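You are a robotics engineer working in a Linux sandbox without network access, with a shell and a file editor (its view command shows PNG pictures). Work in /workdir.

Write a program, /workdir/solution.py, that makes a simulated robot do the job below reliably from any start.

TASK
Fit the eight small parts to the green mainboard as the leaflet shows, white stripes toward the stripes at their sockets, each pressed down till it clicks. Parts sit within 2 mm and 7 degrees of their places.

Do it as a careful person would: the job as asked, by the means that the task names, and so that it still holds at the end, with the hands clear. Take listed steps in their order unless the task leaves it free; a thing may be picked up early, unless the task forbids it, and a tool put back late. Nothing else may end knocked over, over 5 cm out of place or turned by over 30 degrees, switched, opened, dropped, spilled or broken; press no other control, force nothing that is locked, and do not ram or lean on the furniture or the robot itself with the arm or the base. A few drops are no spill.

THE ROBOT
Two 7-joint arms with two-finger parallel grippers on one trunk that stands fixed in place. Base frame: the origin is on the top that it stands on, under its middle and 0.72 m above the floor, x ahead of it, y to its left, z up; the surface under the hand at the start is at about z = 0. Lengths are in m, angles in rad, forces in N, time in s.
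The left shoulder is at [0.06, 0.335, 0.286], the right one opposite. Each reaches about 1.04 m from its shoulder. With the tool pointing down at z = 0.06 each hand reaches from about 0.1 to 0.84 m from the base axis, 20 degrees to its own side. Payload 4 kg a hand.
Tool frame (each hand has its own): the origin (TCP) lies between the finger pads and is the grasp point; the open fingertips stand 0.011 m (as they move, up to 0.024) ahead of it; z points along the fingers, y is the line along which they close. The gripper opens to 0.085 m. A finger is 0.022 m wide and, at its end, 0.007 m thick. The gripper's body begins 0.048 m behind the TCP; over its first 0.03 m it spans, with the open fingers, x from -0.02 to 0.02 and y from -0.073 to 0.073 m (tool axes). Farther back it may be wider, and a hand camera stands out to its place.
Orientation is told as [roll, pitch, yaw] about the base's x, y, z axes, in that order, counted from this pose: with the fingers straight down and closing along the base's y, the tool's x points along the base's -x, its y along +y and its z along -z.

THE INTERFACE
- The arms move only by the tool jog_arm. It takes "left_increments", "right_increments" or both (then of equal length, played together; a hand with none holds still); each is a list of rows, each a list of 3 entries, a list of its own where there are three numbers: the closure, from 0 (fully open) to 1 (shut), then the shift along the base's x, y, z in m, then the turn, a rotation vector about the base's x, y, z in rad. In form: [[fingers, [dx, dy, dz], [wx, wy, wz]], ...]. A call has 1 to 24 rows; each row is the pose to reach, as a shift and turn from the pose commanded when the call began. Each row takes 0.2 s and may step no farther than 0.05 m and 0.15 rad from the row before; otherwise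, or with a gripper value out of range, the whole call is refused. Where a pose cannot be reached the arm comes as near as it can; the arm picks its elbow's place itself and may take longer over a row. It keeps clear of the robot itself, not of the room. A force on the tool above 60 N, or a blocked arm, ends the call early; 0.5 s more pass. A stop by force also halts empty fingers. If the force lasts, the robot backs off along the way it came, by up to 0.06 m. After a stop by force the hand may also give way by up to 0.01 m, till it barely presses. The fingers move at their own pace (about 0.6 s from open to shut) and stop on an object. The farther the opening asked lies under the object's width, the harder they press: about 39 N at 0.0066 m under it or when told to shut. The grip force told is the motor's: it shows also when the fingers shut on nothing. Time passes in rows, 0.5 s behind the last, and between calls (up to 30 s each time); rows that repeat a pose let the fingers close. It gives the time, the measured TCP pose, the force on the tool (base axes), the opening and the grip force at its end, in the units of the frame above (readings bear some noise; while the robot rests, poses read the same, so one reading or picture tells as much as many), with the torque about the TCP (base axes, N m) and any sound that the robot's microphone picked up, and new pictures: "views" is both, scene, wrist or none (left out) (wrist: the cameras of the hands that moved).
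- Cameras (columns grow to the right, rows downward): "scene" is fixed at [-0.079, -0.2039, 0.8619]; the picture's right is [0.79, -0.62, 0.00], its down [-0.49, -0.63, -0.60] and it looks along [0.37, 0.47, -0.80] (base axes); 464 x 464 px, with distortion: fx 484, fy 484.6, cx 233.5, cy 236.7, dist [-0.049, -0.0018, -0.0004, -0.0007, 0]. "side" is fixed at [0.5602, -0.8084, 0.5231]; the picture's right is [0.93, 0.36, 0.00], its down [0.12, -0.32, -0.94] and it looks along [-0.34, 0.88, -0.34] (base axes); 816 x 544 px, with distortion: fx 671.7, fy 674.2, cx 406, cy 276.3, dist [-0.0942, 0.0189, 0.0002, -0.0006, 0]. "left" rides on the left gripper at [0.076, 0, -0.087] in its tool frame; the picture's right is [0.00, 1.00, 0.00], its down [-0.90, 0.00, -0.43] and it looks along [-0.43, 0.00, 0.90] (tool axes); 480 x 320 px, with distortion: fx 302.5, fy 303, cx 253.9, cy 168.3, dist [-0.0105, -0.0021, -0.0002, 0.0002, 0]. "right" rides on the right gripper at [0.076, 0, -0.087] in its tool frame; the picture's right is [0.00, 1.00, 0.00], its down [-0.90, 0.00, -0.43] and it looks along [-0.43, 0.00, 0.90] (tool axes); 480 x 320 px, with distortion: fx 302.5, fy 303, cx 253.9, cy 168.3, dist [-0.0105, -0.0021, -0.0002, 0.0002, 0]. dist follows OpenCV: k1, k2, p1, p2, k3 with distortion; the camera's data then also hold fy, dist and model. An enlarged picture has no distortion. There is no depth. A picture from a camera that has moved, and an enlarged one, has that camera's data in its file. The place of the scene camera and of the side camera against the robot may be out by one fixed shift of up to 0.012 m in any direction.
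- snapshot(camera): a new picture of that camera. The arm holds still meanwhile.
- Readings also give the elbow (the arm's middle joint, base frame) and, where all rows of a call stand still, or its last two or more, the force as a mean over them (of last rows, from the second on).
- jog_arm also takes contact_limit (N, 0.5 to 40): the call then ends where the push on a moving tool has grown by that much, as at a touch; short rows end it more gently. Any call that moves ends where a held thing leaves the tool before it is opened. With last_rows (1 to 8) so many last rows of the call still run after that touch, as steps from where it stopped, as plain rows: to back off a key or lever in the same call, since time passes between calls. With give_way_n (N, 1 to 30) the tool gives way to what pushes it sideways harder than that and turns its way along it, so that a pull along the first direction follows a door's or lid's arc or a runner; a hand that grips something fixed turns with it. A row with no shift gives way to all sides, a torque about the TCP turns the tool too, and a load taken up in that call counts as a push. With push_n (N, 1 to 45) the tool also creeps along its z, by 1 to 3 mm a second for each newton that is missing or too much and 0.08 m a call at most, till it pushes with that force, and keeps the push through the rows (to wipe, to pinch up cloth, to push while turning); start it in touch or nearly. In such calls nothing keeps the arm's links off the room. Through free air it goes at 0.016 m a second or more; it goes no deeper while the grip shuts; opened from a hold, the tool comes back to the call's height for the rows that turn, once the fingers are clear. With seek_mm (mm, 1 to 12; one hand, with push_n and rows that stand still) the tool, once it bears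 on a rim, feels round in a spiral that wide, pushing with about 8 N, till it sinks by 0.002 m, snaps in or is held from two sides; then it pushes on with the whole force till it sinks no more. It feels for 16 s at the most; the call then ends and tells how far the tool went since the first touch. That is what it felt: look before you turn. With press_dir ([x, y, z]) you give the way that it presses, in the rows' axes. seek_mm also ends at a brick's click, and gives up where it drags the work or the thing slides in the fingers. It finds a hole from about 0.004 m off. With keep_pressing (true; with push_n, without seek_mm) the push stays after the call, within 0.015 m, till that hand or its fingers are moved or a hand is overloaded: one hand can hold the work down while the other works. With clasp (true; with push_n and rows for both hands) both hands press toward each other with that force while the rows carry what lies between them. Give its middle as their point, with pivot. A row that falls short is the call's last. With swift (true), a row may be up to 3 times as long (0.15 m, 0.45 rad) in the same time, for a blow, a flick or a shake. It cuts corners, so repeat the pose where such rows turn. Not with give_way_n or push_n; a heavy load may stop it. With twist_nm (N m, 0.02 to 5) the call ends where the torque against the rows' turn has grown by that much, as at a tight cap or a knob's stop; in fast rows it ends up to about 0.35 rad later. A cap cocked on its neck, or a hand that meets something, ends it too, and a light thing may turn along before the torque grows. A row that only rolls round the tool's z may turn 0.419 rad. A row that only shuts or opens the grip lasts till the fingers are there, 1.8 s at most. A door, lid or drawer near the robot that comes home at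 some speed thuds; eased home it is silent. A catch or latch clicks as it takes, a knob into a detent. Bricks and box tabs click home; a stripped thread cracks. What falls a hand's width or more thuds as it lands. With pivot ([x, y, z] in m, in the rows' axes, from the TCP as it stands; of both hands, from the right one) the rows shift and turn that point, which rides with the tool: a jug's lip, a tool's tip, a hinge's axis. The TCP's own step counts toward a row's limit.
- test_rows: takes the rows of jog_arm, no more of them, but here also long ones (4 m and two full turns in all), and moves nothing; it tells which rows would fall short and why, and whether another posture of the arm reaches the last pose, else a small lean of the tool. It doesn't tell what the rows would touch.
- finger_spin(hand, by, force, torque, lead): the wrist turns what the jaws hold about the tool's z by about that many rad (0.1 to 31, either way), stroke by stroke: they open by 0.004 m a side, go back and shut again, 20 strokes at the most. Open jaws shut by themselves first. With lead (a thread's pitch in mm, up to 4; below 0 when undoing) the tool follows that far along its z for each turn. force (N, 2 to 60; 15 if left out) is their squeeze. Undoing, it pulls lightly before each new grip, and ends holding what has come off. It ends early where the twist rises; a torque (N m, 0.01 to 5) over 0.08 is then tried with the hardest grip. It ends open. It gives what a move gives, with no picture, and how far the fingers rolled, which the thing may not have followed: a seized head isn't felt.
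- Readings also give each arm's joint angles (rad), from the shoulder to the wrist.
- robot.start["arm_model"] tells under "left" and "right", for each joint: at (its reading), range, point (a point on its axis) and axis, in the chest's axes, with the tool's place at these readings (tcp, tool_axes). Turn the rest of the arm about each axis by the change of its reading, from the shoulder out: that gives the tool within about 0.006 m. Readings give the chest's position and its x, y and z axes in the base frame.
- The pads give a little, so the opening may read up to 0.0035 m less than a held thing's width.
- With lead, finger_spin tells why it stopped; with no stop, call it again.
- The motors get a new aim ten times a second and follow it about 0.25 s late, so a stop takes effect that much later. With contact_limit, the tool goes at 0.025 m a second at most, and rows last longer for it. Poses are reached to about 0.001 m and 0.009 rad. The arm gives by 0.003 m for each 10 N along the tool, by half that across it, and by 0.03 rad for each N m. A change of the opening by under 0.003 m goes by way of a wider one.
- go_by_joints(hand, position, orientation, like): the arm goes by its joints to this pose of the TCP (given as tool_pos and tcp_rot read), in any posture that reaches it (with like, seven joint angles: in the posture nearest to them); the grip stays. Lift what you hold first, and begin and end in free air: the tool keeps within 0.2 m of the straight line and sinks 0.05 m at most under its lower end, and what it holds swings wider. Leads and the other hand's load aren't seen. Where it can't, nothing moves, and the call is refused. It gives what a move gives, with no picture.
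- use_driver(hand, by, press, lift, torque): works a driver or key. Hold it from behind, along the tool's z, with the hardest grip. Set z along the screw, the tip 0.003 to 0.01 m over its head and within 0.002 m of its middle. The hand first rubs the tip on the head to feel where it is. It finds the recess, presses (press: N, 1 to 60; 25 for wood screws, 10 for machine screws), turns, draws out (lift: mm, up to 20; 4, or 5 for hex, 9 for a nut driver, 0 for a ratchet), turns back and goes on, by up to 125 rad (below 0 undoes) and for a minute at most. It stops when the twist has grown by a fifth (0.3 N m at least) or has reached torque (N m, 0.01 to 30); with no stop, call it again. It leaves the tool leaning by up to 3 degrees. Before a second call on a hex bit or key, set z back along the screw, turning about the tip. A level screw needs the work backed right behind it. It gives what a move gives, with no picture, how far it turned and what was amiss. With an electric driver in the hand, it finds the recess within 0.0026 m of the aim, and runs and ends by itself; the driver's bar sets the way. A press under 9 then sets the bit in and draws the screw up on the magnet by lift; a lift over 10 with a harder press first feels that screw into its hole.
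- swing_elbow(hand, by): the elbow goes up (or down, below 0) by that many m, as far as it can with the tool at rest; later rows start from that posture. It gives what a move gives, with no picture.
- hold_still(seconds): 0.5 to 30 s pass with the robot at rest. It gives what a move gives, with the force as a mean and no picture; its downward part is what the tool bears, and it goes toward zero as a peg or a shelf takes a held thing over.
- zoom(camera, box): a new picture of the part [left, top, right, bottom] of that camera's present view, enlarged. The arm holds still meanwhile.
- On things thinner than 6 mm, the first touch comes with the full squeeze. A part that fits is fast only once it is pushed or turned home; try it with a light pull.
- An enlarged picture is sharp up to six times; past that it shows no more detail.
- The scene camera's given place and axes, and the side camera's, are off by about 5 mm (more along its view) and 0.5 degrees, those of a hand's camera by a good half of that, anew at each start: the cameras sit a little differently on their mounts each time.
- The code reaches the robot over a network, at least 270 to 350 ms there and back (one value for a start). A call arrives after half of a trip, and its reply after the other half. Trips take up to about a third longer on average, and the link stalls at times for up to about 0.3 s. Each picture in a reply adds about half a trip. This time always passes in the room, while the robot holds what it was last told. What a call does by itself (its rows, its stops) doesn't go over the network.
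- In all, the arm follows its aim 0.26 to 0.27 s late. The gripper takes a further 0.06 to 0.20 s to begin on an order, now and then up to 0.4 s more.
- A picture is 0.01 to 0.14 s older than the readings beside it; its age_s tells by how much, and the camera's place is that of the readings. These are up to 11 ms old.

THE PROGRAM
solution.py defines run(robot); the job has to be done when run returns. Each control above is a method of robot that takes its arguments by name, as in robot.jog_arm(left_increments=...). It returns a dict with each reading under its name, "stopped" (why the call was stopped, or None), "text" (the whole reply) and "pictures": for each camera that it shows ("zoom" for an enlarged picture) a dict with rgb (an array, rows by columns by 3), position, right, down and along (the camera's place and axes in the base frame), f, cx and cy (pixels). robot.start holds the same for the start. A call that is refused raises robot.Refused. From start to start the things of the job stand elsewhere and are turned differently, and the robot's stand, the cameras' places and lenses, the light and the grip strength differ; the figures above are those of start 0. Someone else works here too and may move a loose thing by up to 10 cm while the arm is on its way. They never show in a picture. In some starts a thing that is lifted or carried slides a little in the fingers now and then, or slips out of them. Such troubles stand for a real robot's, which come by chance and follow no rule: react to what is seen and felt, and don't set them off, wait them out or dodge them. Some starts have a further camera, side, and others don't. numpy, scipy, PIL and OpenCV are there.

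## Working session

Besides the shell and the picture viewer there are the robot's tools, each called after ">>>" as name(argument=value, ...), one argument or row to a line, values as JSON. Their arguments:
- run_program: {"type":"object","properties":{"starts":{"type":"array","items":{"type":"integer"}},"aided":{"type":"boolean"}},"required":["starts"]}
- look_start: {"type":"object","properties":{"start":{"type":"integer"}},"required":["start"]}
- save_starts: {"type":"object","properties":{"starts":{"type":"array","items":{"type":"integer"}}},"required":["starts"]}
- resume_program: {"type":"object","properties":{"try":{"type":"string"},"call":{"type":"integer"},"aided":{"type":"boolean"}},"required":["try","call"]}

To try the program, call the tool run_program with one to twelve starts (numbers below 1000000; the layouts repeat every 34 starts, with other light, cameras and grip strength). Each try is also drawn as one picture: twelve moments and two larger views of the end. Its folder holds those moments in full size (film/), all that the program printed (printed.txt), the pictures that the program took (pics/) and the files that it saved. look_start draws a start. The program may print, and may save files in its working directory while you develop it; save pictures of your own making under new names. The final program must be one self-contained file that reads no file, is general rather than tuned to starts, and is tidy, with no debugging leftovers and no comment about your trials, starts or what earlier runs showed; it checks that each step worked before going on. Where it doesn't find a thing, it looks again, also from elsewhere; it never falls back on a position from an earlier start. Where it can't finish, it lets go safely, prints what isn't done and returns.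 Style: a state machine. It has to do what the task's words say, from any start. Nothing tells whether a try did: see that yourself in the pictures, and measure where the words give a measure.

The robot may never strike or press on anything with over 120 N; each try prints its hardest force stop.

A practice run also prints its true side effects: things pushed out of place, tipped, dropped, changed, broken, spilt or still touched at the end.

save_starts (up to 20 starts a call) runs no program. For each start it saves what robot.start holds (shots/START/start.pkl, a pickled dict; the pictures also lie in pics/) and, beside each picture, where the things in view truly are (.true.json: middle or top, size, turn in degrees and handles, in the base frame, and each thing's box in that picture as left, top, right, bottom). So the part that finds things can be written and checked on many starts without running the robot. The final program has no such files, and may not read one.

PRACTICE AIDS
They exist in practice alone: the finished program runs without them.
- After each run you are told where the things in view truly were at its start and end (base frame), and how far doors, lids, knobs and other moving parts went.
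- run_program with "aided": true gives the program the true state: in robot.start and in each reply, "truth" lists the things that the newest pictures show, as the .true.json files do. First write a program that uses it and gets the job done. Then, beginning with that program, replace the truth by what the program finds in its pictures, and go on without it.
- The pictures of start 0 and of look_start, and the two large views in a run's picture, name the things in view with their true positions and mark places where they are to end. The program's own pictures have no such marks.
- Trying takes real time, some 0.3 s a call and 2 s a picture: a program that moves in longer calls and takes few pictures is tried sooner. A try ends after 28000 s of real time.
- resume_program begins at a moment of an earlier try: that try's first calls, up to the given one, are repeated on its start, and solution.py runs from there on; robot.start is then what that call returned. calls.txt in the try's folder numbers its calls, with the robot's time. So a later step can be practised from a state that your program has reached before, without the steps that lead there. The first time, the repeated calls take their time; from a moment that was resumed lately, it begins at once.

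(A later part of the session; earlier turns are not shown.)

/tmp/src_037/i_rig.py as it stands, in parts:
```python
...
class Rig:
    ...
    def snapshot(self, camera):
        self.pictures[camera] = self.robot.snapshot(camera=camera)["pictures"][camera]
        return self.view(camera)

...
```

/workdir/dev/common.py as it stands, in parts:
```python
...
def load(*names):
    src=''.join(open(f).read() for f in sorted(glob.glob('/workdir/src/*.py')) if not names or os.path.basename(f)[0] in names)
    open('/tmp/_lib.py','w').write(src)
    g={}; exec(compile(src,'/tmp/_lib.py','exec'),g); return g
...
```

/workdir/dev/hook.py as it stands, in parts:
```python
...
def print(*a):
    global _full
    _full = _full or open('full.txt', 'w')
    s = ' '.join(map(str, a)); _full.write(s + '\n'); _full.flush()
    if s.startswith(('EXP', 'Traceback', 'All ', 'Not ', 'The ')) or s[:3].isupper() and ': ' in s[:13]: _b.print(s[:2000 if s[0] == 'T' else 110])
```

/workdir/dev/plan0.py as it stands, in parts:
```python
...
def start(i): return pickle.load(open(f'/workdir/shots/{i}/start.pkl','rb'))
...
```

```bash
cd /workdir; cat src/h_plan.py
```

```text
# ---------------------------------------------------------------- grips

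PAD_HALF, PAD_CORNER = 11 * MM, 2 * MM
CELL = 0.7 * MM
MOST_TILT = math.radians(62)
ROOMY, TIGHT = 9 * MM, 4 * MM   # how much wider than the part the fingers open
RISE = 0.012                    # a part first goes straight up by this much


@dataclasses.dataclass
class Grip:
    tool: np.ndarray    # the tool's pose in the part's frame
    width: float
    spare: float = TIGHT
    flaw: float = 0.0
    family: tuple = ()  # grips of one family differ only in where the pads lie


@functools.cache
def side_view(kind, axis):
    """Cells that the part covers when seen along an axis, and its extent along that axis in each."""
    shape, plane = kind.shape, [other for other in range(3) if other != axis]
    lines = [np.arange(low + CELL / 2, high, CELL) for low, high in shape.bounds[:, plane].T]
    cells = np.stack(np.meshgrid(*lines), -1).reshape(-1, 1, 2)
    inside = np.all((cells >= shape.low[:, plane]) & (cells <= shape.high[:, plane]), axis=2)
    covered = inside.any(1)
    points = np.zeros((covered.sum(), 3))
    points[:, plane] = cells[covered, 0]
    return (points, np.where(inside, shape.low[:, axis], np.inf).min(1)[covered],
            np.where(inside, shape.high[:, axis], -np.inf).max(1)[covered])


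def grips_for(kind, frame):
    """The ways to pinch a part that lies at this pose, with the fingertips clear of what it lies on."""
    return grips_at(kind, tuple(frame[2, :3].round(3)), round(-(kind.shape.corners @ frame[2, :3]).min(), 4))


@functools.lru_cache(maxsize=40)
def grips_at(kind, up, height):
    """The grips for a part whose origin is at this height, with `up` told in the part's frame."""
    up, grips = np.array(up), []
    for axis, degrees in itertools.product(range(3), range(0, 360, 10)):
        closing = np.eye(3)[axis]
        ahead = turn(math.radians(degrees) * closing) @ (X if axis == 2 else -Z)
        if abs(up[axis]) > 0.6 or -up @ ahead < math.cos(MOST_TILT):
            continue
        side = np.cross(closing, ahead)
        points, low, high = side_view(kind, axis)
        depth, across = points @ ahead, points @ side
        for offset in np.median(across) + np.array([0, -3, 3, -5, 5, -6, 6, -7, 7, -8, 8, -10, 10]) * MM:
            corner = height + offset * up @ side - (PAD_HALF - PAD_CORNER) * abs(up @ side)
            deepest = PAD_CORNER + (corner - PAD_CORNER - 0.9 * MM) / -(up @ ahead)
            for tip in np.unique(np.minimum(deepest, depth.min() + np.array([6, 8.5, 11, 14, 17, 21]) * MM)):
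                outside = np.hypot(np.maximum(np.abs(across - offset) - PAD_HALF + PAD_CORNER, 0),
                                   np.maximum(depth - tip + PAD_CORNER, 0)) - PAD_CORNER
                near = outside < 1.2 * MM
                if not near.any():
                    continue
                first, last = low[near].min(), high[near].max()
                held = (outside < 0) & (low < first + 0.4 * MM) & (high > last - 0.4 * MM)
                area = held.sum() * (CELL / MM) ** 2
                if area < 7:
                    continue
                lever = abs(across[held].mean() - offset) + np.linalg.norm(points[held, :2].mean(0))
                widest = near & (low < first + 0.1 * MM)
                overhang = abs(across[widest].mean() - offset) - (PAD_HALF - 2.8 * MM)
                flaw = (-0.6 * math.log(min(area / 130, 1)) + (0.03 * lever + 0.5 * max(overhang, 0)) / MM
                        + (0, 0.1, 1)[axis])
                origin = (tip - tip_reach(last - first)) * ahead + offset * side + (first + last) / 2 * closing
                grips += [Grip(pose(origin, np.column_stack([flip * side, flip * closing, ahead])),
                               round(last - first, 4), ROOMY, flaw, (axis, degrees, flip)) for flip in (1, -1)]
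    return grips


def presses_for(kind, frame):
    """The ways to set the shut fingertips on top of a part that lies at this pose."""
    balls, grips = hand_balls(0.0), []
    spot = apply(frame, kind.middle) * (1, 1, 0) + apply(frame, kind.shape.corners)[:, 2].max() * Z
    leans = [(0, 0), (0.3, 0), (-0.3, 0)] + [(0, pitch) for pitch in (0.3, 0.5, -0.3, -0.4, -0.55, -0.7)]
    for degrees, lean, offset in itertools.product(range(0, 360, 15), leans, (0 * X, X, -X, Y, -Y)):
        heading = turn(math.radians(degrees) * Z)
        rotation = heading @ TOOL_DOWN @ turn((*lean, 0))
        undersides = balls[:, :3] @ rotation.T - balls[:, 3:] * Z
        foot = undersides[undersides[:, 2] < undersides[:, 2].min() + 1e-6].mean(0)
        tool = pose(spot + 0.004 * heading @ offset - foot, rotation)
        grips.append(Grip(inverse(frame) @ tool, 0.0, MM, 0.6 * offset.any(), (degrees, lean)))
    return grips


def stand_off(tool):
    """Where the hand waits before and after it grips or releases at this tool pose."""
    return shifted(tool, (RISE + 0.025) * Z - 0.04 * tool[:3, 2])


# ---------------------------------------------------------------- the bench


@dataclasses.dataclass(eq=False)
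class Part:
    kind: Kind
    frame: np.ndarray
    agreement: float = 0.0

    @property
    def centre(self):
        return apply(self.frame, self.kind.shape.centre)


class Bench:
    """What is known to stand where."""

    def __init__(self):
        self.board = self.leaflet = None
        self.loose, self.seated, self.parking = [], set(), {}
        self.slides = []    # from where and in which direction the part that is due has been drawn

    def seat(self, socket):
        kind, _, x, y, _, _, top = SOCKETS[socket]
        return self.board @ pose((x * MM, y * MM, top * MM - kind.plug))

    def seats(self, socket):
        seat = self.seat(socket)
        return [seat, seat @ pose(rotation=HALF_TURN)] if SOCKETS[socket][0].symmetric else [seat]

    def fitted_bodies(self, without=None):
        return [(SOCKETS[socket][0].rough, self.seat(socket)) for socket in self.seated - {without}]

    def bodies(self):
        """The board and the parts in it, as a camera sees them."""
        return [(BOARD, self.board), (BASE_PLATE, self.board)] + self.fitted_bodies()

    def beside_board(self, place):
        """How far a place lies outside the plate that carries the board."""
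        return np.max(np.abs(apply(inverse(self.board), place)[..., :2]) - BASE_PLATE.size[:2] / 2, axis=-1)

    def grounds(self, place):
        """The heights at which a part seen at this place may rest."""
        outside = self.beside_board(place)
        if outside < -0.009:
            return [PCB_TOP * MM, 0.026]
        return [0.0] if outside > 0.009 else [0.0, BASE_PLATE.bounds[1, 2]]

    def standing_blocks(self):
        """The tall things that stand still. The work space ends a fixed way from the board."""
        blocks = list(ROBOT_BLOCKS)
        if self.board is not None:
            blocks += [block(self.board, *limits) for limits in BEYOND_WORK_SPACE]
        if self.leaflet is not None:
            blocks.append(block(self.leaflet, (-0.21, 0, -0.17), (0.21, 0.297, 0), 0.008))
        return blocks

    def tall_blocks(self, hand):
        """What the whole arm has to mind while the other one is parked."""
        return self.standing_blocks() + arm_blocks(other_hand(hand), self.parking[other_hand(hand)])

    def low_blocks(self, without=None):
        """What only the hand comes near: the board, its fittings and the parts."""
        play = np.array([0.6, 0.6, 0]) * MM
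        blocks = [block(self.board, (-0.103, -0.065, 0), (0.103, 0.065, 0.0065)),
                  block(self.board, (-0.086, -0.056, 0), (0.086, 0.056, (PCB_TOP - 0.3) * MM))]
        blocks += [block(self.board, *np.reshape(chip[1:7], (2, 3)) * MM) for chip in CHIPS]
        blocks += [block(self.board @ pose((x * MM, y * MM, 0)), (-0.003, -0.003, 0), (0.003, 0.003, top * MM), 2 * MM)
                   for x, y, top in STUDS]
        for socket, (kind, _, x, y, width, depth, top) in enumerate(SOCKETS):
            half = np.array([width, depth, 0]) / 2 * MM + play
            blocks.append(block(self.board @ pose((x * MM, y * MM, 0)), -half, half + top * MM * Z))
            if socket in self.seated:
                blocks.append(block(self.seat(socket), *(kind.shape.bounds + [-play, play])))
        return blocks + self.part_blocks(without)

    def part_blocks(self, without):
        return [block(part.frame, *part.kind.shape.bounds, 1.5 * MM) for part in self.loose if part is not without]


# ---------------------------------------------------------------- postures and routes

CLUTTER = block(pose(), (-3, -3, -1), (3, 3, 0.035))


def clearance(hand, joints, balls, tall, low=()):
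    """Least distance from the arm, the hand and its load to the obstacles and to the arm itself."""
    elbow, wrist, tool = forward(hand, joints)
    centres = carried(tool, balls)
    return np.minimum.reduce([gap(*arm_balls(hand, elbow, wrist), tall), gap(centres, balls[:, 3], tall + list(low)),
                              own_gap(hand, elbow, centres, balls[:, 3])])


def arm_costs(hand, tools, tall):
    """Cost and final joints (move, posture) of straight moves given by their poses (move, pose)."""
    joints, balls = postures(hand, tools), hand_balls(0.03)
    room = joint_room(joints).min(1)
    leap = np.abs(np.diff(joints, axis=1)).max(axis=(1, 3), initial=0)
    cost = np.full(room.shape, np.inf)
    move, posture = np.nonzero((room > 0.07) & (leap < 0.7))
    if len(move):
        chosen = joints[move, :, posture]
        elbow, wrist, tool = forward(hand, chosen)
        space = np.minimum(gap(*arm_balls(hand, elbow, wrist), tall),
                           own_gap(hand, elbow, carried(tool, balls), balls[:, 3])).min(1)
        straight_wrist = np.abs(chosen[..., 5]).min(1)
        cost[move, posture] = np.where(space > 0.004, 0.4 * np.abs(SWIVELS[posture])
                                       + 4 * np.maximum(0.3 - room[move, posture], 0)
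                                       + 4 * np.maximum(0.3 - straight_wrist, 0)
                                       + 20 * np.maximum(0.04 - space, 0), np.inf)
    return cost, joints[:, -1]


def swing(first, second):
    """How far apart two postures are; the roll of the hand counts little."""
    return np.linalg.norm((first - second) * (1, 1, 0.8, 0.8, 0.5, 0.6, 0.25), axis=-1)


def parking_posture(hand, blocks, board, joints):
    """A posture with the hand held high on its own side, as far from the board as there is room."""
    side = np.sign(SHOULDER[hand][1])
    options = np.array([np.array([side * heading, lean, 0, bend, 0, 1.7, 0]) * SENSE[hand]
                        for heading in np.arange(0, 1.9, 0.15) for lean in (0, -0.25) for bend in (1.0, 1.3)])
    options[:, 6] = np.clip(joints[6], -2.6, 2.6)
    space = clearance(hand, options, hand_balls(FULL_OPENING), blocks)
    away = np.linalg.norm(forward(hand, options)[2][:, :3, 3] - board[:3, 3], axis=1)
    return options[np.argmax(10 * np.minimum(space, 0.07) + away)]


def route(hand, start, goal, balls, tall, low):
    """Postures that lead from start to goal with room to spare, or None (a lazy road map)."""
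    low = low + [CLUTTER]
    random = np.random.default_rng(0)
    ends = np.array([start, goal])
    end_space = clearance(hand, ends, balls, tall, low)

    def free(first, second):
        path = np.linspace(first, second, int(np.abs(second - first).max() / 0.04) + 3)
        from_ends = np.abs(path[:, None] - ends).max(-1)
        margin = np.minimum((end_space - 0.003 + 0.04 * from_ends).min(1), 0.015)
        return np.all(clearance(hand, path, balls, tall, low) > margin)

    if free(start, goal):
        return [goal]
    for spread in (0.25, 0.5, 0.9):
        shares = np.clip(random.uniform(-0.3, 1.3, (500, 1)), 0, 1)
        nodes = start + shares * (goal - start) + random.normal(0, spread, (500, 7)) * random.uniform(0.3, 1, (500, 1))
        nodes = nodes[(joint_room(nodes) > 0.1) & (clearance(hand, nodes, balls, tall, low) > 0.02)]
        nodes = np.vstack([ends, nodes[:200]])
        lengths, checked = swing(nodes[:, None], nodes) + 0.25, set()
        while len(checked) < 700:
            before = dijkstra(lengths, indices=1, return_predecessors=True)[1]
            if before[0] < 0:
                break
            chain = [0]
            while chain[-1] != 1:
                chain.append(before[chain[-1]])
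            for edge in zip(chain, chain[1:]):
                if edge not in checked:
                    checked.add(edge)
                    if not free(*nodes[list(edge)]):
                        lengths[edge] = lengths[edge[::-1]] = 0
                        break
            else:
                return list(nodes[chain[1:]])
    return None


def sight_is_clear(eyes, targets, blocks):
    """Whether the lines from the eyes to the targets pass the blocks."""
    eyes, targets = np.broadcast_arrays(eyes, targets)
    return gap(np.moveaxis(np.linspace(eyes, targets, 60), 0, -2), 0, blocks) > 0.004


def viewpoints(hand, target, distances, tall):
    """Costs and postures from which the hand's camera looks at a target."""
    tools = []
    for distance, yaw, pitch, roll in itertools.product(distances, np.radians(np.arange(0, 360, 30)),
                                                        (0, 0.35, -0.3, 0.7), (0, -0.35, 0.35)):
        rotation = turn(yaw * Z) @ TOOL_DOWN @ turn(pitch * Y) @ turn(roll * X)
        tools.append(pose(target - rotation @ apply(NOMINAL_MOUNT, distance * unit(Z - 0.1 * Y)), rotation))
    tools, balls = np.array(tools), hand_balls(FULL_OPENING)
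    eyes = (tools @ NOMINAL_MOUNT)[:, :3, 3]
    steepness = unit(eyes - target)[:, 2]
    usable = (gap(carried(tools, balls), balls[:, 3], tall + [CLUTTER]) > 0.025) & (steepness > 0.7)
    usable &= sight_is_clear(eyes, target + 0.005 * Z, tall)
    if not usable.any():
        return np.zeros(0), np.zeros((0, 7))
    cost, joints = arm_costs(hand, tools[usable, None], tall)
    cost += 3 * (1 - steepness[usable, None])
    return cost[np.isfinite(cost)], joints[np.isfinite(cost)]


# ---------------------------------------------------------------- plans for moving a part

STAGING_COST, OTHER_HAND_COST, DEAD_END = 2.0, 0.7, 20.0
EASY, HARD = 5.5, 11.0  # the costs above which setting a part down, or sliding it, is considered
TWISTS = (-1.5, -1.1, -0.7, -0.35, 0.35, 0.7, 1.1, 1.5)
SLIDES = ([(length, 0, 24) for length in (0.04, 0.022, 0.01)]   # length, twist and number of directions
          + [(length, yaw, count) for length, count in ((0, 1), (0.005, 4)) for yaw in TWISTS])
SLIDE_SCALE = (1, 1, 1, 0.012, 0.012, 0.012)


@dataclasses.dataclass
class Transfer:
    cost: float
    part: Part
    hand: str
    grip: Grip
    goal: np.ndarray    # where the part is to go
    socket: int         # None if it is only to be set down
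    joints: np.ndarray  # the posture at the first stand-off


def cheapest(transfers):
    return min(filter(None, transfers), key=lambda transfer: transfer.cost, default=None)


def pad_costs(grips, frame, blocks, spare=None):
    """How badly each grip suits a part at this pose, as far as the hand alone goes."""
    tools = frame @ np.reshape([grip.tool for grip in grips], (-1, 4, 4))
    openings = np.reshape([(grip.width, spare or grip.spare) for grip in grips], (-1, 2))
    tilt = np.arccos(np.clip(-tools[:, 2, 2], -1, 1))
    cost = np.full(len(grips), np.inf)
    for opening in np.unique(openings[tilt < MOST_TILT], axis=0):
        rows, balls = np.flatnonzero((openings == opening).all(1) & (tilt < MOST_TILT)), hand_balls(*opening)
        centres = carried(tools[rows], balls)
        space = gap(centres, balls[:, 3], blocks[1:])
        over_table = (centres[..., 2] - balls[:, 3]).min(1)
        cost[rows] = np.where((space > 0) & (over_table > 0.3 * MM),
                              0.25 * np.maximum(3 - space / MM, 0) + 0.8 * tilt[rows], np.inf)
    return cost


def visit_costs(hand, kind, grips, frame, tall, low, spare=None):
    """Cost and stand-off joints (grip, posture) of going to a part's pose and away again."""
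    tools = frame @ np.array([grip.tool for grip in grips])
    away = np.array([stand_off(tool)[:3, 3] - tool[:3, 3] - RISE * Z for tool in tools])
    shifts = np.stack([0 * away, 0 * away + RISE / 2 * Z] + [RISE * Z + share * away for share in (0, 0.2, 0.5, 1)], 1)
    line = poses(tools[:, None, :3, 3] + shifts, tools[:, None, :3, :3])
    cost, joints = arm_costs(hand, line[:, [0, -1]], tall)
    load = load_balls(kind, frame)
    for row in np.flatnonzero(np.isfinite(cost).any(1)):
        balls = hand_balls(grips[row].width, spare or grips[row].spare)
        space = gap(carried(line[row], balls), balls[:, 3], tall + low).min()
        if grips[row].width:
            space = min(space, gap(load[:, :3] + shifts[row, 2:, None], load[:, 3], low).min() + 3 * MM)
        cost[row] += 0 if space > 0 else np.inf
    return cost, joints


class Handling:
    """The ways to take one part from a pose, with the arms as they stand."""

    def __init__(self, bench, part, frame, arms, shunned=(), holds=grips_for):
        self.bench, self.part, self.frame, self.arms, self.shunned = bench, part, frame, arms, shunned
        self.low, self.neighbours = bench.low_blocks(without=part), bench.part_blocks(without=part)
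        self.blocks = bench.standing_blocks() + self.low
        grips = holds(part.kind, frame)
        grips = [grip if np.isfinite(cost) else dataclasses.replace(grip, spare=TIGHT, flaw=grip.flaw + 1)
                 for grip, cost in zip(grips, pad_costs(grips, frame, self.blocks))]
        costs = pad_costs(grips, frame, self.blocks)
        self.grips = [grip for grip, cost in zip(grips, costs) if np.isfinite(cost)]
        self.costs = costs[np.isfinite(costs)] + [grip.flaw for grip in self.grips]
        self.picks = {}

    def pick_costs(self, hand, rows):
        fresh = [row for row in rows if (hand, row) not in self.picks]
        if fresh:
            cost, joints = visit_costs(hand, self.part.kind, [self.grips[row] for row in fresh], self.frame,
                                       self.bench.tall_blocks(hand), self.low)
            eyes = np.array([stand_off(self.frame @ self.grips[row].tool) @ NOMINAL_MOUNT[:, 3] for row in fresh])
            blind = ~sight_is_clear(eyes[:, :3], apply(self.frame, self.part.kind.shape.centre), self.neighbours)
            self.picks.update(zip([(hand, row) for row in fresh], zip(cost + 1.5 * blind[:, None], joints)))
        return map(np.array, zip(*[self.picks[hand, row] for row in rows]))

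    def to(self, goal, socket=None, limit=np.inf, via=()):
        """The best transfer straight to a goal, by way of the poses `via`, that costs less than the limit, or None."""
        costs = self.costs + 1.3 * np.max([pad_costs(self.grips, frame, self.blocks, TIGHT)
                                           for frame in (*via, goal)], axis=0)
        families = {self.grips[row].family: row for row in np.argsort(-costs) if costs[row] < limit}
        rows, best = np.array(list(families.values()), int), None
        for hand, (joints, surcharge) in self.arms.items() if len(rows) else ():
            pick, pick_joints = self.pick_costs(hand, rows)
            pick = pick + 0.1 * swing(pick_joints, joints) + costs[rows, None] + surcharge
            pick += [[1.5 * self.shunned.count((hand, self.grips[row].family))] for row in rows]
            hopeful = np.flatnonzero(pick.min(1) < limit)
            if not len(hopeful):
                continue
            grips, pick, pick_joints = [self.grips[row] for row in rows[hopeful]], pick[hopeful], pick_joints[hopeful]
            put, put_joints = visit_costs(hand, self.part.kind, grips, goal,
                                          self.bench.tall_blocks(hand), self.low, TIGHT)
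            total = pick + (put[:, None] + 0.2 * swing(pick_joints[:, :, None], put_joints[:, None])).min(2)
            row, posture = np.unravel_index(total.argmin(), total.shape)
            if total[row, posture] < limit:
                limit = total[row, posture]
                best = Transfer(limit, self.part, hand, grips[row], goal, socket, pick_joints[row, posture])
        return best

    def fitting(self, sockets, limit):
        """The best transfer straight into one of the sockets, or None."""
        best = None
        for socket in sockets:
            for seat in self.bench.seats(socket):
                best = self.to(seat, socket, best.cost if best else limit) or best
        return best

    def next_step(self, sockets, limit):
        """The best transfer into a socket or, failing that, into a better rest on the same spot."""
        kind, stages = self.part.kind, stages_left(self.part.kind, self.frame)
        if not stages:
            return self.fitting(sockets[:1], limit)
        place, best = apply(self.frame, kind.shape.centre) * (1, 1, 0), None
        for rest in rests_at(self.bench, kind, place, range(stages)):
            best = self.to(leaning(kind, rest, self.frame), limit=best.cost if best else limit) or best
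        return best

    def staging(self, sockets):
        """The best transfer to a place on the table from which the part is easier to fit, or None."""
        kind, stages, best = self.part.kind, stages_left(self.part.kind, self.frame), None
        for choice in (range(stages), [stages]):
            for place in free_places(self.bench, self.part):
                for rest in rests_at(self.bench, kind, place, choice):
                    extra = STAGING_COST + 2 * STAGING_COST * stages_left(kind, rest)
                    limit = (best.cost if best else 3 * DEAD_END) - extra
                    first = self.to(leaning(kind, rest, self.frame), limit=limit - 0.5)
                    if first is not None:
                        second = Handling(self.bench, self.part, rest, self.arms).next_step(sockets, limit - first.cost)
                        first.cost += extra + (second.cost if second else DEAD_END)
                        best = cheapest([best, first])
                if best and best.cost < HARD - 1 + 2 * STAGING_COST * stages:
                    return best
        return best


def stages_left(kind, frame):
    """How often a part that lies so is set down before it is fitted: the stripe must first be on top."""
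    if kind.symmetric:
        return 0 if abs(frame[2, 1]) > 0.8 or frame[2, 2] > 0.8 else 1
    return 0 if frame[2, 2] > 0.8 else 1 if frame[2, 2] > -0.6 else 2


def rests_at(bench, kind, place, stages):
    """The poses in which a part may be set down at a place, with so many stages left."""
    rests = [rest for rest in kind.rests if stages_left(kind, rest) in stages
             and (abs(rest[2, 1]) > 0.8 or not kind.symmetric)]
    return [pose(place, bench.board[:3, :3] @ turn(yaw * Z)) @ rest
            for rest in rests for yaw in np.radians(np.arange(0, 360, 45))]


def leaning(kind, rest, frame):
    """A resting pose tipped toward the way the part lies at `frame`, but only so far that it falls back."""
    up = rest[:3, :3] @ frame[2, :3]
    toward, corners, middle = unit(up * (1, 1, 0)), apply(rest, kind.shape.corners), apply(rest, kind.middle)
    feet = corners[corners[:, 2] < 0.2 * MM]
    heel = feet[np.argmin(feet @ toward)]
    angle = min(0.55 * math.atan2((middle - heel) @ toward, middle[2]), math.acos(np.clip(up[2], -1, 1)))
    tipped = nudged(rest, np.r_[0, 0, 0, angle * np.cross(toward, Z)], heel)
    return shifted(tipped, -apply(tipped, kind.shape.corners)[:, 2].min() * Z)


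def handiness(bench, part, places):
    """How well each place suits a part: roomy and at an easy reach. Less than 0 where it is cramped."""
    room = gap(places[:, None], 0, bench.low_blocks(without=part))
    tall_room = gap(places[:, None], 0, bench.standing_blocks()[1:])
    span = np.min([np.abs(np.linalg.norm((places - shoulder)[:, :2], axis=1) - 0.45)
                   for shoulder in SHOULDER.values()], axis=0)
    cramped = (room < part.kind.shape.radius + 0.015) | (tall_room < 0.06)
    return 2 * np.minimum(room, 0.06) + np.minimum(tall_room, 0.16) - 0.5 * span + 0.5 - cramped


def free_places(bench, part):
    """Roomy places on the table near the board, the handiest first."""
    grid = np.stack(np.meshgrid(np.arange(-0.25, 0.26, 0.025), np.arange(-0.15, 0.16, 0.025), [0.02]), -1)
    places = apply(bench.board, grid.reshape(-1, 3))
    merit = handiness(bench, part, places) - 0.1 * np.linalg.norm(places - part.centre, axis=1)
    chosen = []
    for row in np.argsort(-merit):
        if merit[row] > 0 and all(np.linalg.norm(places[row] - other) > 0.09 for other in chosen):
            chosen.append(places[row])
    return [place * (1, 1, 0) for place in chosen[:5]]


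def sliding(bench, part, arms):
    """The best way to draw or twist a part with the fingertips so that it lies handier, or None.

    Directions in which it has stuck at this place are avoided.
    """
    handling = Handling(bench, part, part.frame, arms, holds=presses_for)
    steps = np.array([np.r_[turn(heading * Z) @ (length * X), yaw * Z]
                      for length, yaw, count in SLIDES for heading in np.linspace(0, math.tau, count, endpoint=False)])
    paths = np.array([[nudged(part.frame, share * step, part.centre) for share in np.linspace(0, 1, 9)]
                      for step in steps])
    load, ends = load_balls(part.kind, np.eye(4)), part.centre + steps[:, :3]
    room = gap(carried(paths, load), load[:, 3], handling.blocks[1:])
    grips = grips_for(part.kind, part.frame)
    ease = np.array([pad_costs(grips, goal, handling.blocks, TIGHT).min(initial=np.inf) for goal in paths[:, -1]])
    merit = (handiness(bench, part, ends) + 3 * np.minimum(room[:, -1], 0.03) + 0.4 / (1 + ease)
             + 2 * np.minimum(bench.beside_board(ends), 0) + 2 * np.linalg.norm(steps[:, :3], axis=1))
    for start, step in bench.slides:
        if np.linalg.norm(start - part.centre) < 0.008:
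            merit -= 0.15 * np.maximum(unit(steps * SLIDE_SCALE) @ unit(step * SLIDE_SCALE), 0) ** 4
    merit -= 0.2 * (room.min(1) < np.minimum(room[:, 0] - MM, 0.004))
    for row in [row for row in np.argsort(-merit) if room[row].min() > min(room[row, 0] - 2 * MM, 0.004)][:25]:
        transfer = handling.to(paths[row, -1], via=paths[row, 2:-1:2])
        if transfer:
            return transfer
    return None


def resting_place(bench, hand, part, grip, joints):
    """A free pose on the table for a part that is held with this grip, and the posture over it."""
    kind, tall, low, options = part.kind, bench.tall_blocks(hand), bench.low_blocks(), []
    hanging = pose(rotation=TOOL_DOWN) @ inverse(grip.tool)
    rests = [rest for place in free_places(bench, part) for rest in rests_at(bench, kind, place, range(3))]
    for rest, tipped in itertools.product(rests, (False, True)):
        goal = shifted(leaning(kind, rest, hanging) if tipped else rest, 1.5 * MM * Z)
        extra = pad_costs([grip], goal, tall + low)[0] + tipped + 4 * stages_left(kind, rest)
        if np.isfinite(extra):
            cost, postures_there = visit_costs(hand, kind, [grip], goal, tall, low)
            cost = cost[0] + extra + 0.3 * swing(postures_there[0], joints)
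            options.append((cost.min(), shifted(goal, -1.5 * MM * Z), postures_there[0, cost.argmin()]))
    cost, goal, posture = min(options, key=lambda option: option[0], default=(np.inf, None, None))
    return (goal, posture) if np.isfinite(cost) else None


def plan_transfer(bench, parts, sockets, arms, shunned):
    """The next transfer: into a socket if that is easy enough, else to a better place first."""
    handlings = [Handling(bench, part, part.frame, arms, shunned) for part in parts]
    best = None
    for handling in handlings:
        if not stages_left(handling.part.kind, handling.frame):
            best = handling.fitting(sockets, best.cost if best else np.inf) or best
    if best is None or best.cost > EASY:
        best = cheapest([best] + [handling.staging(sockets) for handling in handlings])
    if best is None or best.part.kind is FUSE and best.cost + len(shunned) > HARD + 2 * len(bench.slides):
        best = cheapest(sliding(bench, part, arms) for part in parts) or best
    return best
```

```bash
cd /workdir; ls runs/037_start248/pics | grep -E "^1(2[89]|3|4)" | head -40; ls runs/037_start248/film; python3 - <<'E'
import json,glob
for f in sorted(glob.glob('/workdir/runs/037_start248/pics/1[2-5]*.json')):
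    if 'true' in f: continue
    d=json.load(open(f)); print(f.split('/')[-1], [round(x,3) for x in d.get('position',[])], [round(x,2) for x in d.get('along',[])])
E
cat dev/pp.py | head -30
```

```text
131_zoom.json
131_zoom.png
135_zoom.json
135_zoom.png
141_zoom.json
141_zoom.png
144_zoom.json
144_zoom.png
145_right.json
145_right.png
00_0s.png
01_56s.png
02_106s.png
03_204s.png
04_321s.png
05_486s.png
06_683s.png
07_808s.png
08_996s.png
09_1199s.png
10_1401s.png
11_1540s.png
120_zoom.json [0.233, 0.156, 0.222] [0.01, -0.44, -0.9]
123_zoom.json [0.354, 0.224, 0.199] [-0.11, -0.42, -0.9]
124_right.json [0.354, 0.224, 0.199] [-0.11, -0.42, -0.9]
131_zoom.json [0.352, 0.225, 0.2] [-0.11, -0.42, -0.9]
135_zoom.json [0.106, 0.111, 0.155] [0.44, -0.0, -0.9]
141_zoom.json [0.106, 0.11, 0.219] [0.43, -0.0, -0.9]
144_zoom.json [0.323, -0.135, 0.169] [-0.63, -0.34, -0.7]
145_right.json [0.323, -0.135, 0.169] [-0.63, -0.34, -0.7]
152_zoom.json [0.322, -0.134, 0.17] [-0.63, -0.34, -0.7]
156_zoom.json [0.335, -0.005, 0.128] [-0.71, 0.0, -0.71]
import sys,glob,numpy as np,cv2
from PIL import Image
d=glob.glob(f'/workdir/runs/{sys.argv[1]}')[0]; out=sys.argv[2]; ims=[]
for n in sys.argv[3:]:
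    f=glob.glob(f'{d}/pics/{int(n):03d}_*.png')[0]; im=np.float32(Image.open(f).convert('RGB'))
    im=np.clip(im*120/np.median(im.max(-1)),0,255).astype('u1'); s=min(390/im.shape[1],260/im.shape[0])
    im=cv2.resize(im,None,fx=s,fy=s,interpolation=cv2.INTER_AREA); c=np.zeros((260,390,3),'u1'); c[:im.shape[0],:im.shape[1]]=im[:260,:390]
    cv2.putText(c,n,(4,16),0,.6,(255,255,0),2); ims.append(c)
while len(ims)%4: ims.append(0*ims[0])
Image.fromarray(np.vstack([np.hstack(ims[i:i+4]) for i in range(0,len(ims),4)])).save(f'/workdir/view/{out}.png')
```

```bash
cd /workdir; python3 - <<'E'
import json,glob,re
calls=[l.split() for l in open('runs/037_start248/calls.txt')]
pc=[c for c in calls if c[3] in('zoom','snapshot')]
fs=sorted([f for f in glob.glob('runs/037_start248/pics/*.json') if 'true' not in f],key=lambda f:int(f.split('/')[-1].split('_')[0]))
print(len(pc),len(fs))
fs=[f for f in fs if not f.split('/')[-1].startswith('000')]
for c,f in zip(pc,fs):
    if 118<int(c[0])<156:
        d=json.load(open(f)); print(c,f.split('/')[-1], [round(x,3) for x in d.get('position',[])], [round(x,2) for x in d.get('along',[])],[round(x,2) for x in d.get('right',[])])
E
```

```text
258 262
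['122', '281.5', 's', 'zoom'] 152_zoom.json [0.322, -0.134, 0.17] [-0.63, -0.34, -0.7] [0.47, -0.88, 0.0]
['125', '288.0', 's', 'zoom'] 156_zoom.json [0.335, -0.005, 0.128] [-0.71, 0.0, -0.71] [-0.01, -1.0, 0.0]
['130', '303.4', 's', 'zoom'] 162_zoom.json [0.349, 0.0, 0.189] [-0.71, -0.03, -0.71] [-0.0, -1.0, 0.04]
['133', '311.7', 's', 'zoom'] 165_zoom.json [0.293, 0.196, 0.192] [-0.1, 0.51, -0.85] [0.98, 0.2, 0.0]
['134', '312.4', 's', 'snapshot'] 166_right.json [0.293, 0.196, 0.192] [-0.1, 0.51, -0.85] [0.98, 0.2, 0.0]
['140', '325.0', 's', 'zoom'] 173_zoom.json [0.291, 0.195, 0.191] [-0.1, 0.51, -0.85] [0.98, 0.19, 0.0]
['145', '341.1', 's', 'snapshot'] 179_right.json [0.203, 0.224, 0.239] [0.05, -0.08, -1.0] [0.87, 0.5, 0.0]
['147', '343.3', 's', 'snapshot'] 181_right.json [0.206, 0.275, 0.239] [0.05, -0.08, -1.0] [0.87, 0.5, 0.0]
['149', '346.1', 's', 'snapshot'] 183_right.json [0.316, 0.154, 0.239] [0.05, -0.08, -1.0] [0.87, 0.5, 0.0]
['151', '349.1', 's', 'snapshot'] 185_right.json [0.057, 0.157, 0.239] [0.08, -0.05, -1.0] [0.5, 0.87, -0.0]
['153', '351.9', 's', 'snapshot'] 187_right.json [0.186, 0.056, 0.238] [0.09, -0.05, -0.99] [0.5, 0.87, 0.0]
['155', '355.7', 's', 'snapshot'] 189_right.json [0.357, 0.242, 0.273] [0.0, 0.25, -0.97] [1.0, -0.0, 0.0]
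```

```bash
cd /workdir; python3 dev/pp.py 037_start248 a 165 166 173 179 181 183 185 187 189 191 193 195
```

```text
Traceback (most recent call last):
  File "/workdir/dev/pp.py", line 5, in <module>
    f=glob.glob(f'{d}/pics/{int(n):03d}_*.png')[0]; im=np.float32(Image.open(f).convert('RGB'))
      ~~~~~~~~~~~~~~~~~~~~~~~~~~~~~~~~~~~~~~~~~^^^
IndexError: list index out of range
```

View /workdir/view/a.png

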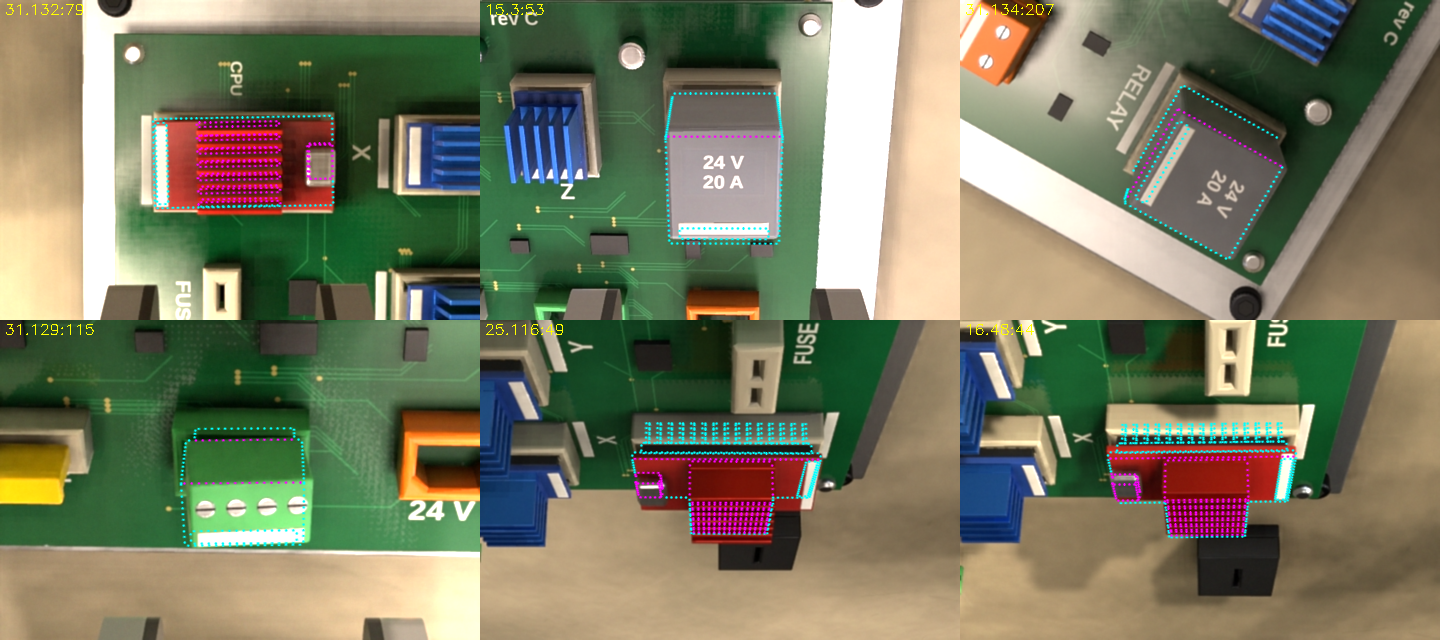

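```bash
cd /workdir; python3 dev/pp.py 037_start248 b248 165 166 173 179 181 183 185 187; python3 -c "
from PIL import Image
a=Image.open('runs/037_start248/film/04_321s.png'); print(a.size)"
```

```text
(640, 400)
```

View /workdir/view/b248.png

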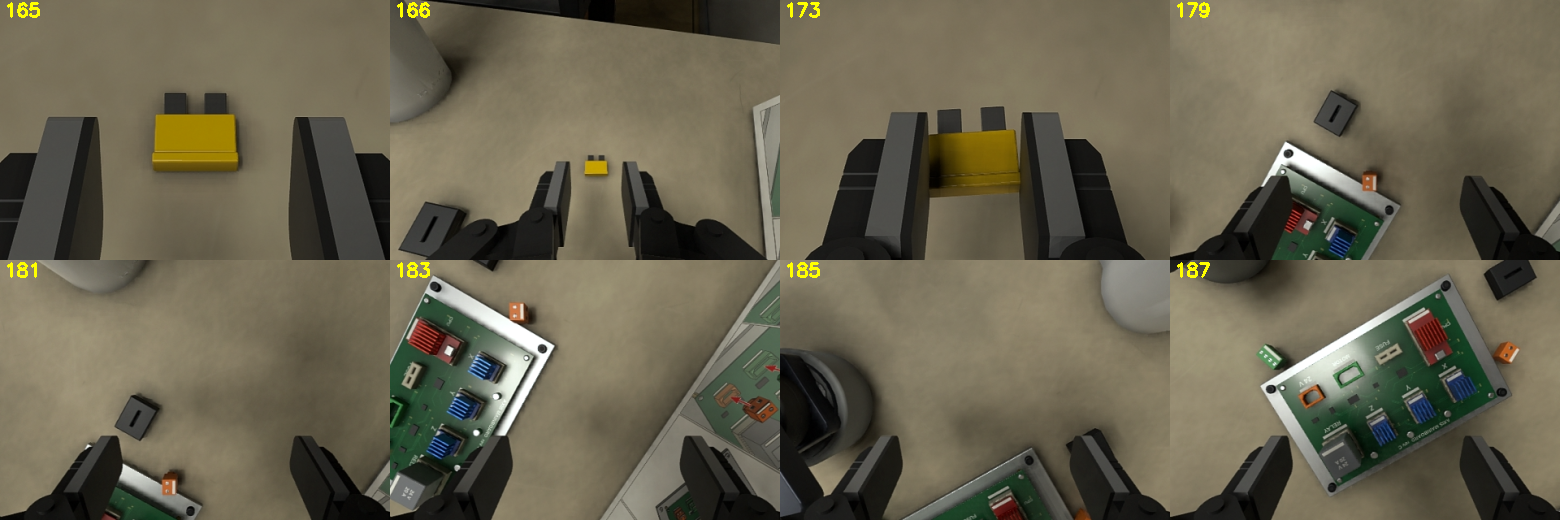

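```bash
cd /workdir; cp solution.py /tmp/final_037_copy.py; cat > solution.py <<'E'
def run(robot):
    print(robot.start["text"])
    r = robot.snapshot(camera="scene")
    for t in r.get("truth", []):
        print(t)
E
```

```text
(no output)
```

>>> resume_program(
  try="037_start248",
  call=141,
  aided=true,
)

```text
start 248: the program ran to its end; ended at 331 s after 1 calls; force stops 0; side effects: ab fuse on the floor; picture: runs/038_start248/film.png
truly, at the start (base frame, m): driver module middle [0.223, 0.309, 0.012], turned 144.0 degrees; driver module middle [0.102, 0.033, 0.012], turned -171.0 degrees; driver module middle [0.351, -0.048, 0.012], turned -136.0 degrees; processor module middle [0.332, 0.15, 0.01], turned 165.0 degrees; plug-in relay middle [0.217, -0.191, 0.017], turned -62.0 degrees; flat fuse middle [0.274, 0.282, 0.002], turned 11.0 degrees; motor connector middle [0.126, -0.02, 0.011], turned -162.0 degrees; power connector middle [0.229, 0.166, 0.011], turned 119.0 degrees; mainboard leaflet middle [0.496, 0.156, 0.133], turned -93.0 degrees; thumb nut middle [0.255, -0.284, 0.022], turned -90.0 degrees; fuse holder middle [0.17, 0.205, 0.007], turned -90.0 degrees; ring roller middle [0.201, -0.272, 0.019], turned -90.0 degrees; thumb nut middle [0.255, -0.336, 0.022], turned -90.0 degrees; ring roller middle [0.163, -0.272, 0.019], turned -90.0 degrees; ring roller middle [0.201, -0.31, 0.019], turned -90.0 degrees; peg holder middle [0.215, -0.31, 0.008], turned -90.0 degrees
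truly, at the end (base frame, m): driver module middle [0.231, 0.111, 0.031], turned -90.0 degrees; driver module middle [0.231, 0.073, 0.031], turned -90.0 degrees; driver module middle [0.231, 0.035, 0.031], turned -90.0 degrees; processor module middle [0.182, 0.109, 0.03], turned -90.0 degrees; plug-in relay middle [0.23, -0.005, 0.036], turned -90.0 degrees; flat fuse middle [0.026, 0.224, -0.718], turned -21.0 degrees; motor connector middle [0.126, -0.02, 0.011], turned -162.0 degrees; power connector middle [0.229, 0.166, 0.011], turned 119.0 degrees; fuse holder middle [0.17, 0.205, 0.007], turned -90.0 degrees; mainboard leaflet middle [0.496, 0.156, 0.133], turned -93.0 degrees
clock: 330.0
left_tool_pos: [0.3642, 0.3757, 0.6858]
left_tcp_rot: [-0.421, -0.562, 0.846]
left_wrist_force: [0.6, 0.8, 0.4]
left_ft_torque: [0.02, -0.01, 0.02]
left_gripper_width: 0.0852
left_grasp_force: 0.1
left_joint angles: [-0.122, -0.246, 0.017, 0.991, 0.009, 1.709, 2.564]
left_elbow: [-0.0415, 0.3221, 0.6936]
right_tool_pos: [0.2017, 0.2246, 0.1253]
right_tcp_rot: [0.745, 0.243, 0.311]
right_wrist_force: [-0.5, 0.2, 0.1]
right_ft_torque: [0.01, 0.03, 0.01]
right_gripper_width: 0.0004
right_grasp_force: 29.1
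right_joint angles: [0.977, 0.709, 0.023, 1.829, 1.836, -0.75, 0.332]
right_elbow: [0.2185, -0.106, 0.6049]
chest position: [0.0001, 0.0002, 0.2858]
chest axes: [[1.0, 0.0, 0.0], [0.0, 1.0, 0.0], [0.0, 0.0, 1.0]]
heard: thud
stopped (right hand): the held thing left the tool; the commanded pose is now the measured one
{'name': 'driver module', 'centre': [0.231, 0.111, 0.031], 'size': [0.015, 0.022, 0.023], 'yaw': -90.0, 'tilt': 0, 'foot_top_z': [0.02, 0.043]}
{'name': 'driver module', 'centre': [0.231, 0.073, 0.031], 'size': [0.015, 0.022, 0.023], 'yaw': -90.0, 'tilt': 1, 'foot_top_z': [0.02, 0.043]}
{'name': 'driver module', 'centre': [0.231, 0.035, 0.031], 'size': [0.015, 0.022, 0.023], 'yaw': -90.0, 'tilt': 0, 'foot_top_z': [0.02, 0.043]}
{'name': 'processor module', 'centre': [0.182, 0.109, 0.03], 'size': [0.021, 0.042, 0.02], 'yaw': -90.0, 'tilt': 0, 'foot_top_z': [0.02, 0.04]}
{'name': 'plug-in relay', 'centre': [0.23, -0.005, 0.036], 'size': [0.024, 0.026, 0.033], 'yaw': -90.0, 'tilt': 2, 'foot_top_z': [0.02, 0.053]}
{'name': 'flat fuse', 'centre': [0.031, 0.227, -0.716], 'size': [0.019, 0.005, 0.019], 'yaw': -16.0, 'tilt': 84, 'foot_top_z': [-0.721, -0.712]}
{'name': 'motor connector', 'centre': [0.126, -0.02, 0.011], 'size': [0.02, 0.013, 0.021], 'yaw': -162.0, 'tilt': 0, 'foot_top_z': [0.0, 0.021]}
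{'name': 'power connector', 'centre': [0.229, 0.166, 0.011], 'size': [0.015, 0.013, 0.021], 'yaw': 119.0, 'tilt': 0, 'foot_top_z': [0.0, 0.021]}
{'name': 'fuse holder', 'centre': [0.17, 0.205, 0.007], 'size': [0.034, 0.028, 0.013], 'yaw': -90.0, 'tilt': 0, 'foot_top_z': [0.0, 0.013]}
{'name': 'mainboard leaflet', 'centre': [0.496, 0.156, 0.133], 'size': [0.42, 0.193, 0.265], 'yaw': -93.0, 'tilt': 0, 'foot_top_z': [0.0, 0.265]}
```

```bash
cd /workdir; cp /tmp/final_037.py solution.py; md5sum solution.py
```

```text
9cf99660e4b210baba8ecb55ed216ff0  solution.py
```

```bash
cd /workdir; cmp solution.py runs/037_start233/solution.py && echo "same as tested"; python3 -m py_compile solution.py && echo compiles; grep -n -i -E "truth|open\(|pickle|imwrite|\.save|np\.load|debug|todo|trial" solution.py; for d in runs/037_start*; do echo "$d: $(tail -1 $d/printed.txt) | drops $(grep -c 'left the tool' $d/printed.txt)"; done; grep -v -E "All eight|SURVEY" runs/037_start*/printed.txt | cut -c1-150
```

```text
same as tested
compiles
480:        trials = np.float32(pixels[:, None]) + slides
481:        scores = sum((sample(field[axis], trials) @ pattern[axis, ..., None]).sum(0)[:, 0] for axis in (0, 1))
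runs/037_start223: All eight parts are fitted. | drops 0
runs/037_start224: All eight parts are fitted. | drops 0
runs/037_start225: All eight parts are fitted. | drops 1
runs/037_start226: All eight parts are fitted. | drops 0
runs/037_start227: All eight parts are fitted. | drops 0
runs/037_start228: All eight parts are fitted. | drops 0
runs/037_start229: All eight parts are fitted. | drops 0
runs/037_start230: All eight parts are fitted. | drops 0
runs/037_start231: All eight parts are fitted. | drops 0
runs/037_start232: All eight parts are fitted. | drops 0
runs/037_start233: All eight parts are fitted. | drops 3
runs/037_start248: Not fitted: flat fuse, motor connector, power connector | drops 1
runs/037_start225/printed.txt:LIFT: the driver module has left its place in the fingers
runs/037_start225/printed.txt:ALIGN: the hand was stopped on its way to the socket
runs/037_start225/printed.txt:CARRY: a move was stopped: stopped (left hand): the held thing left the tool; the commanded pose is now the measured one
runs/037_start226/printed.txt:ALIGN: the hand was stopped on its way to the socket
runs/037_start231/printed.txt:GRASP: the fingers did not close on the driver module as planned
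runs/037_start231/printed.txt:REACH: the relay is no longer where it was
runs/037_start233/printed.txt:CARRY: a move was stopped: stopped (right hand): the held thing left the tool; the commanded pose is now the measured on
runs/037_start233/printed.txt:ALIGN: the hand was stopped on its way to the socket
runs/037_start233/printed.txt:CARRY: a move was stopped: stopped (left hand): the held thing left the tool; the commanded pose is now the measured one
runs/037_start233/printed.txt:CARRY: a move was stopped: stopped (left hand): the held thing left the tool; the commanded pose is now the measured one
runs/037_start248/printed.txt:CARRY: a move was stopped: stopped (right hand): the held thing left the tool; the commanded pose is now the measured on
runs/037_start248/printed.txt:Not fitted: flat fuse, motor connector, power connector
```

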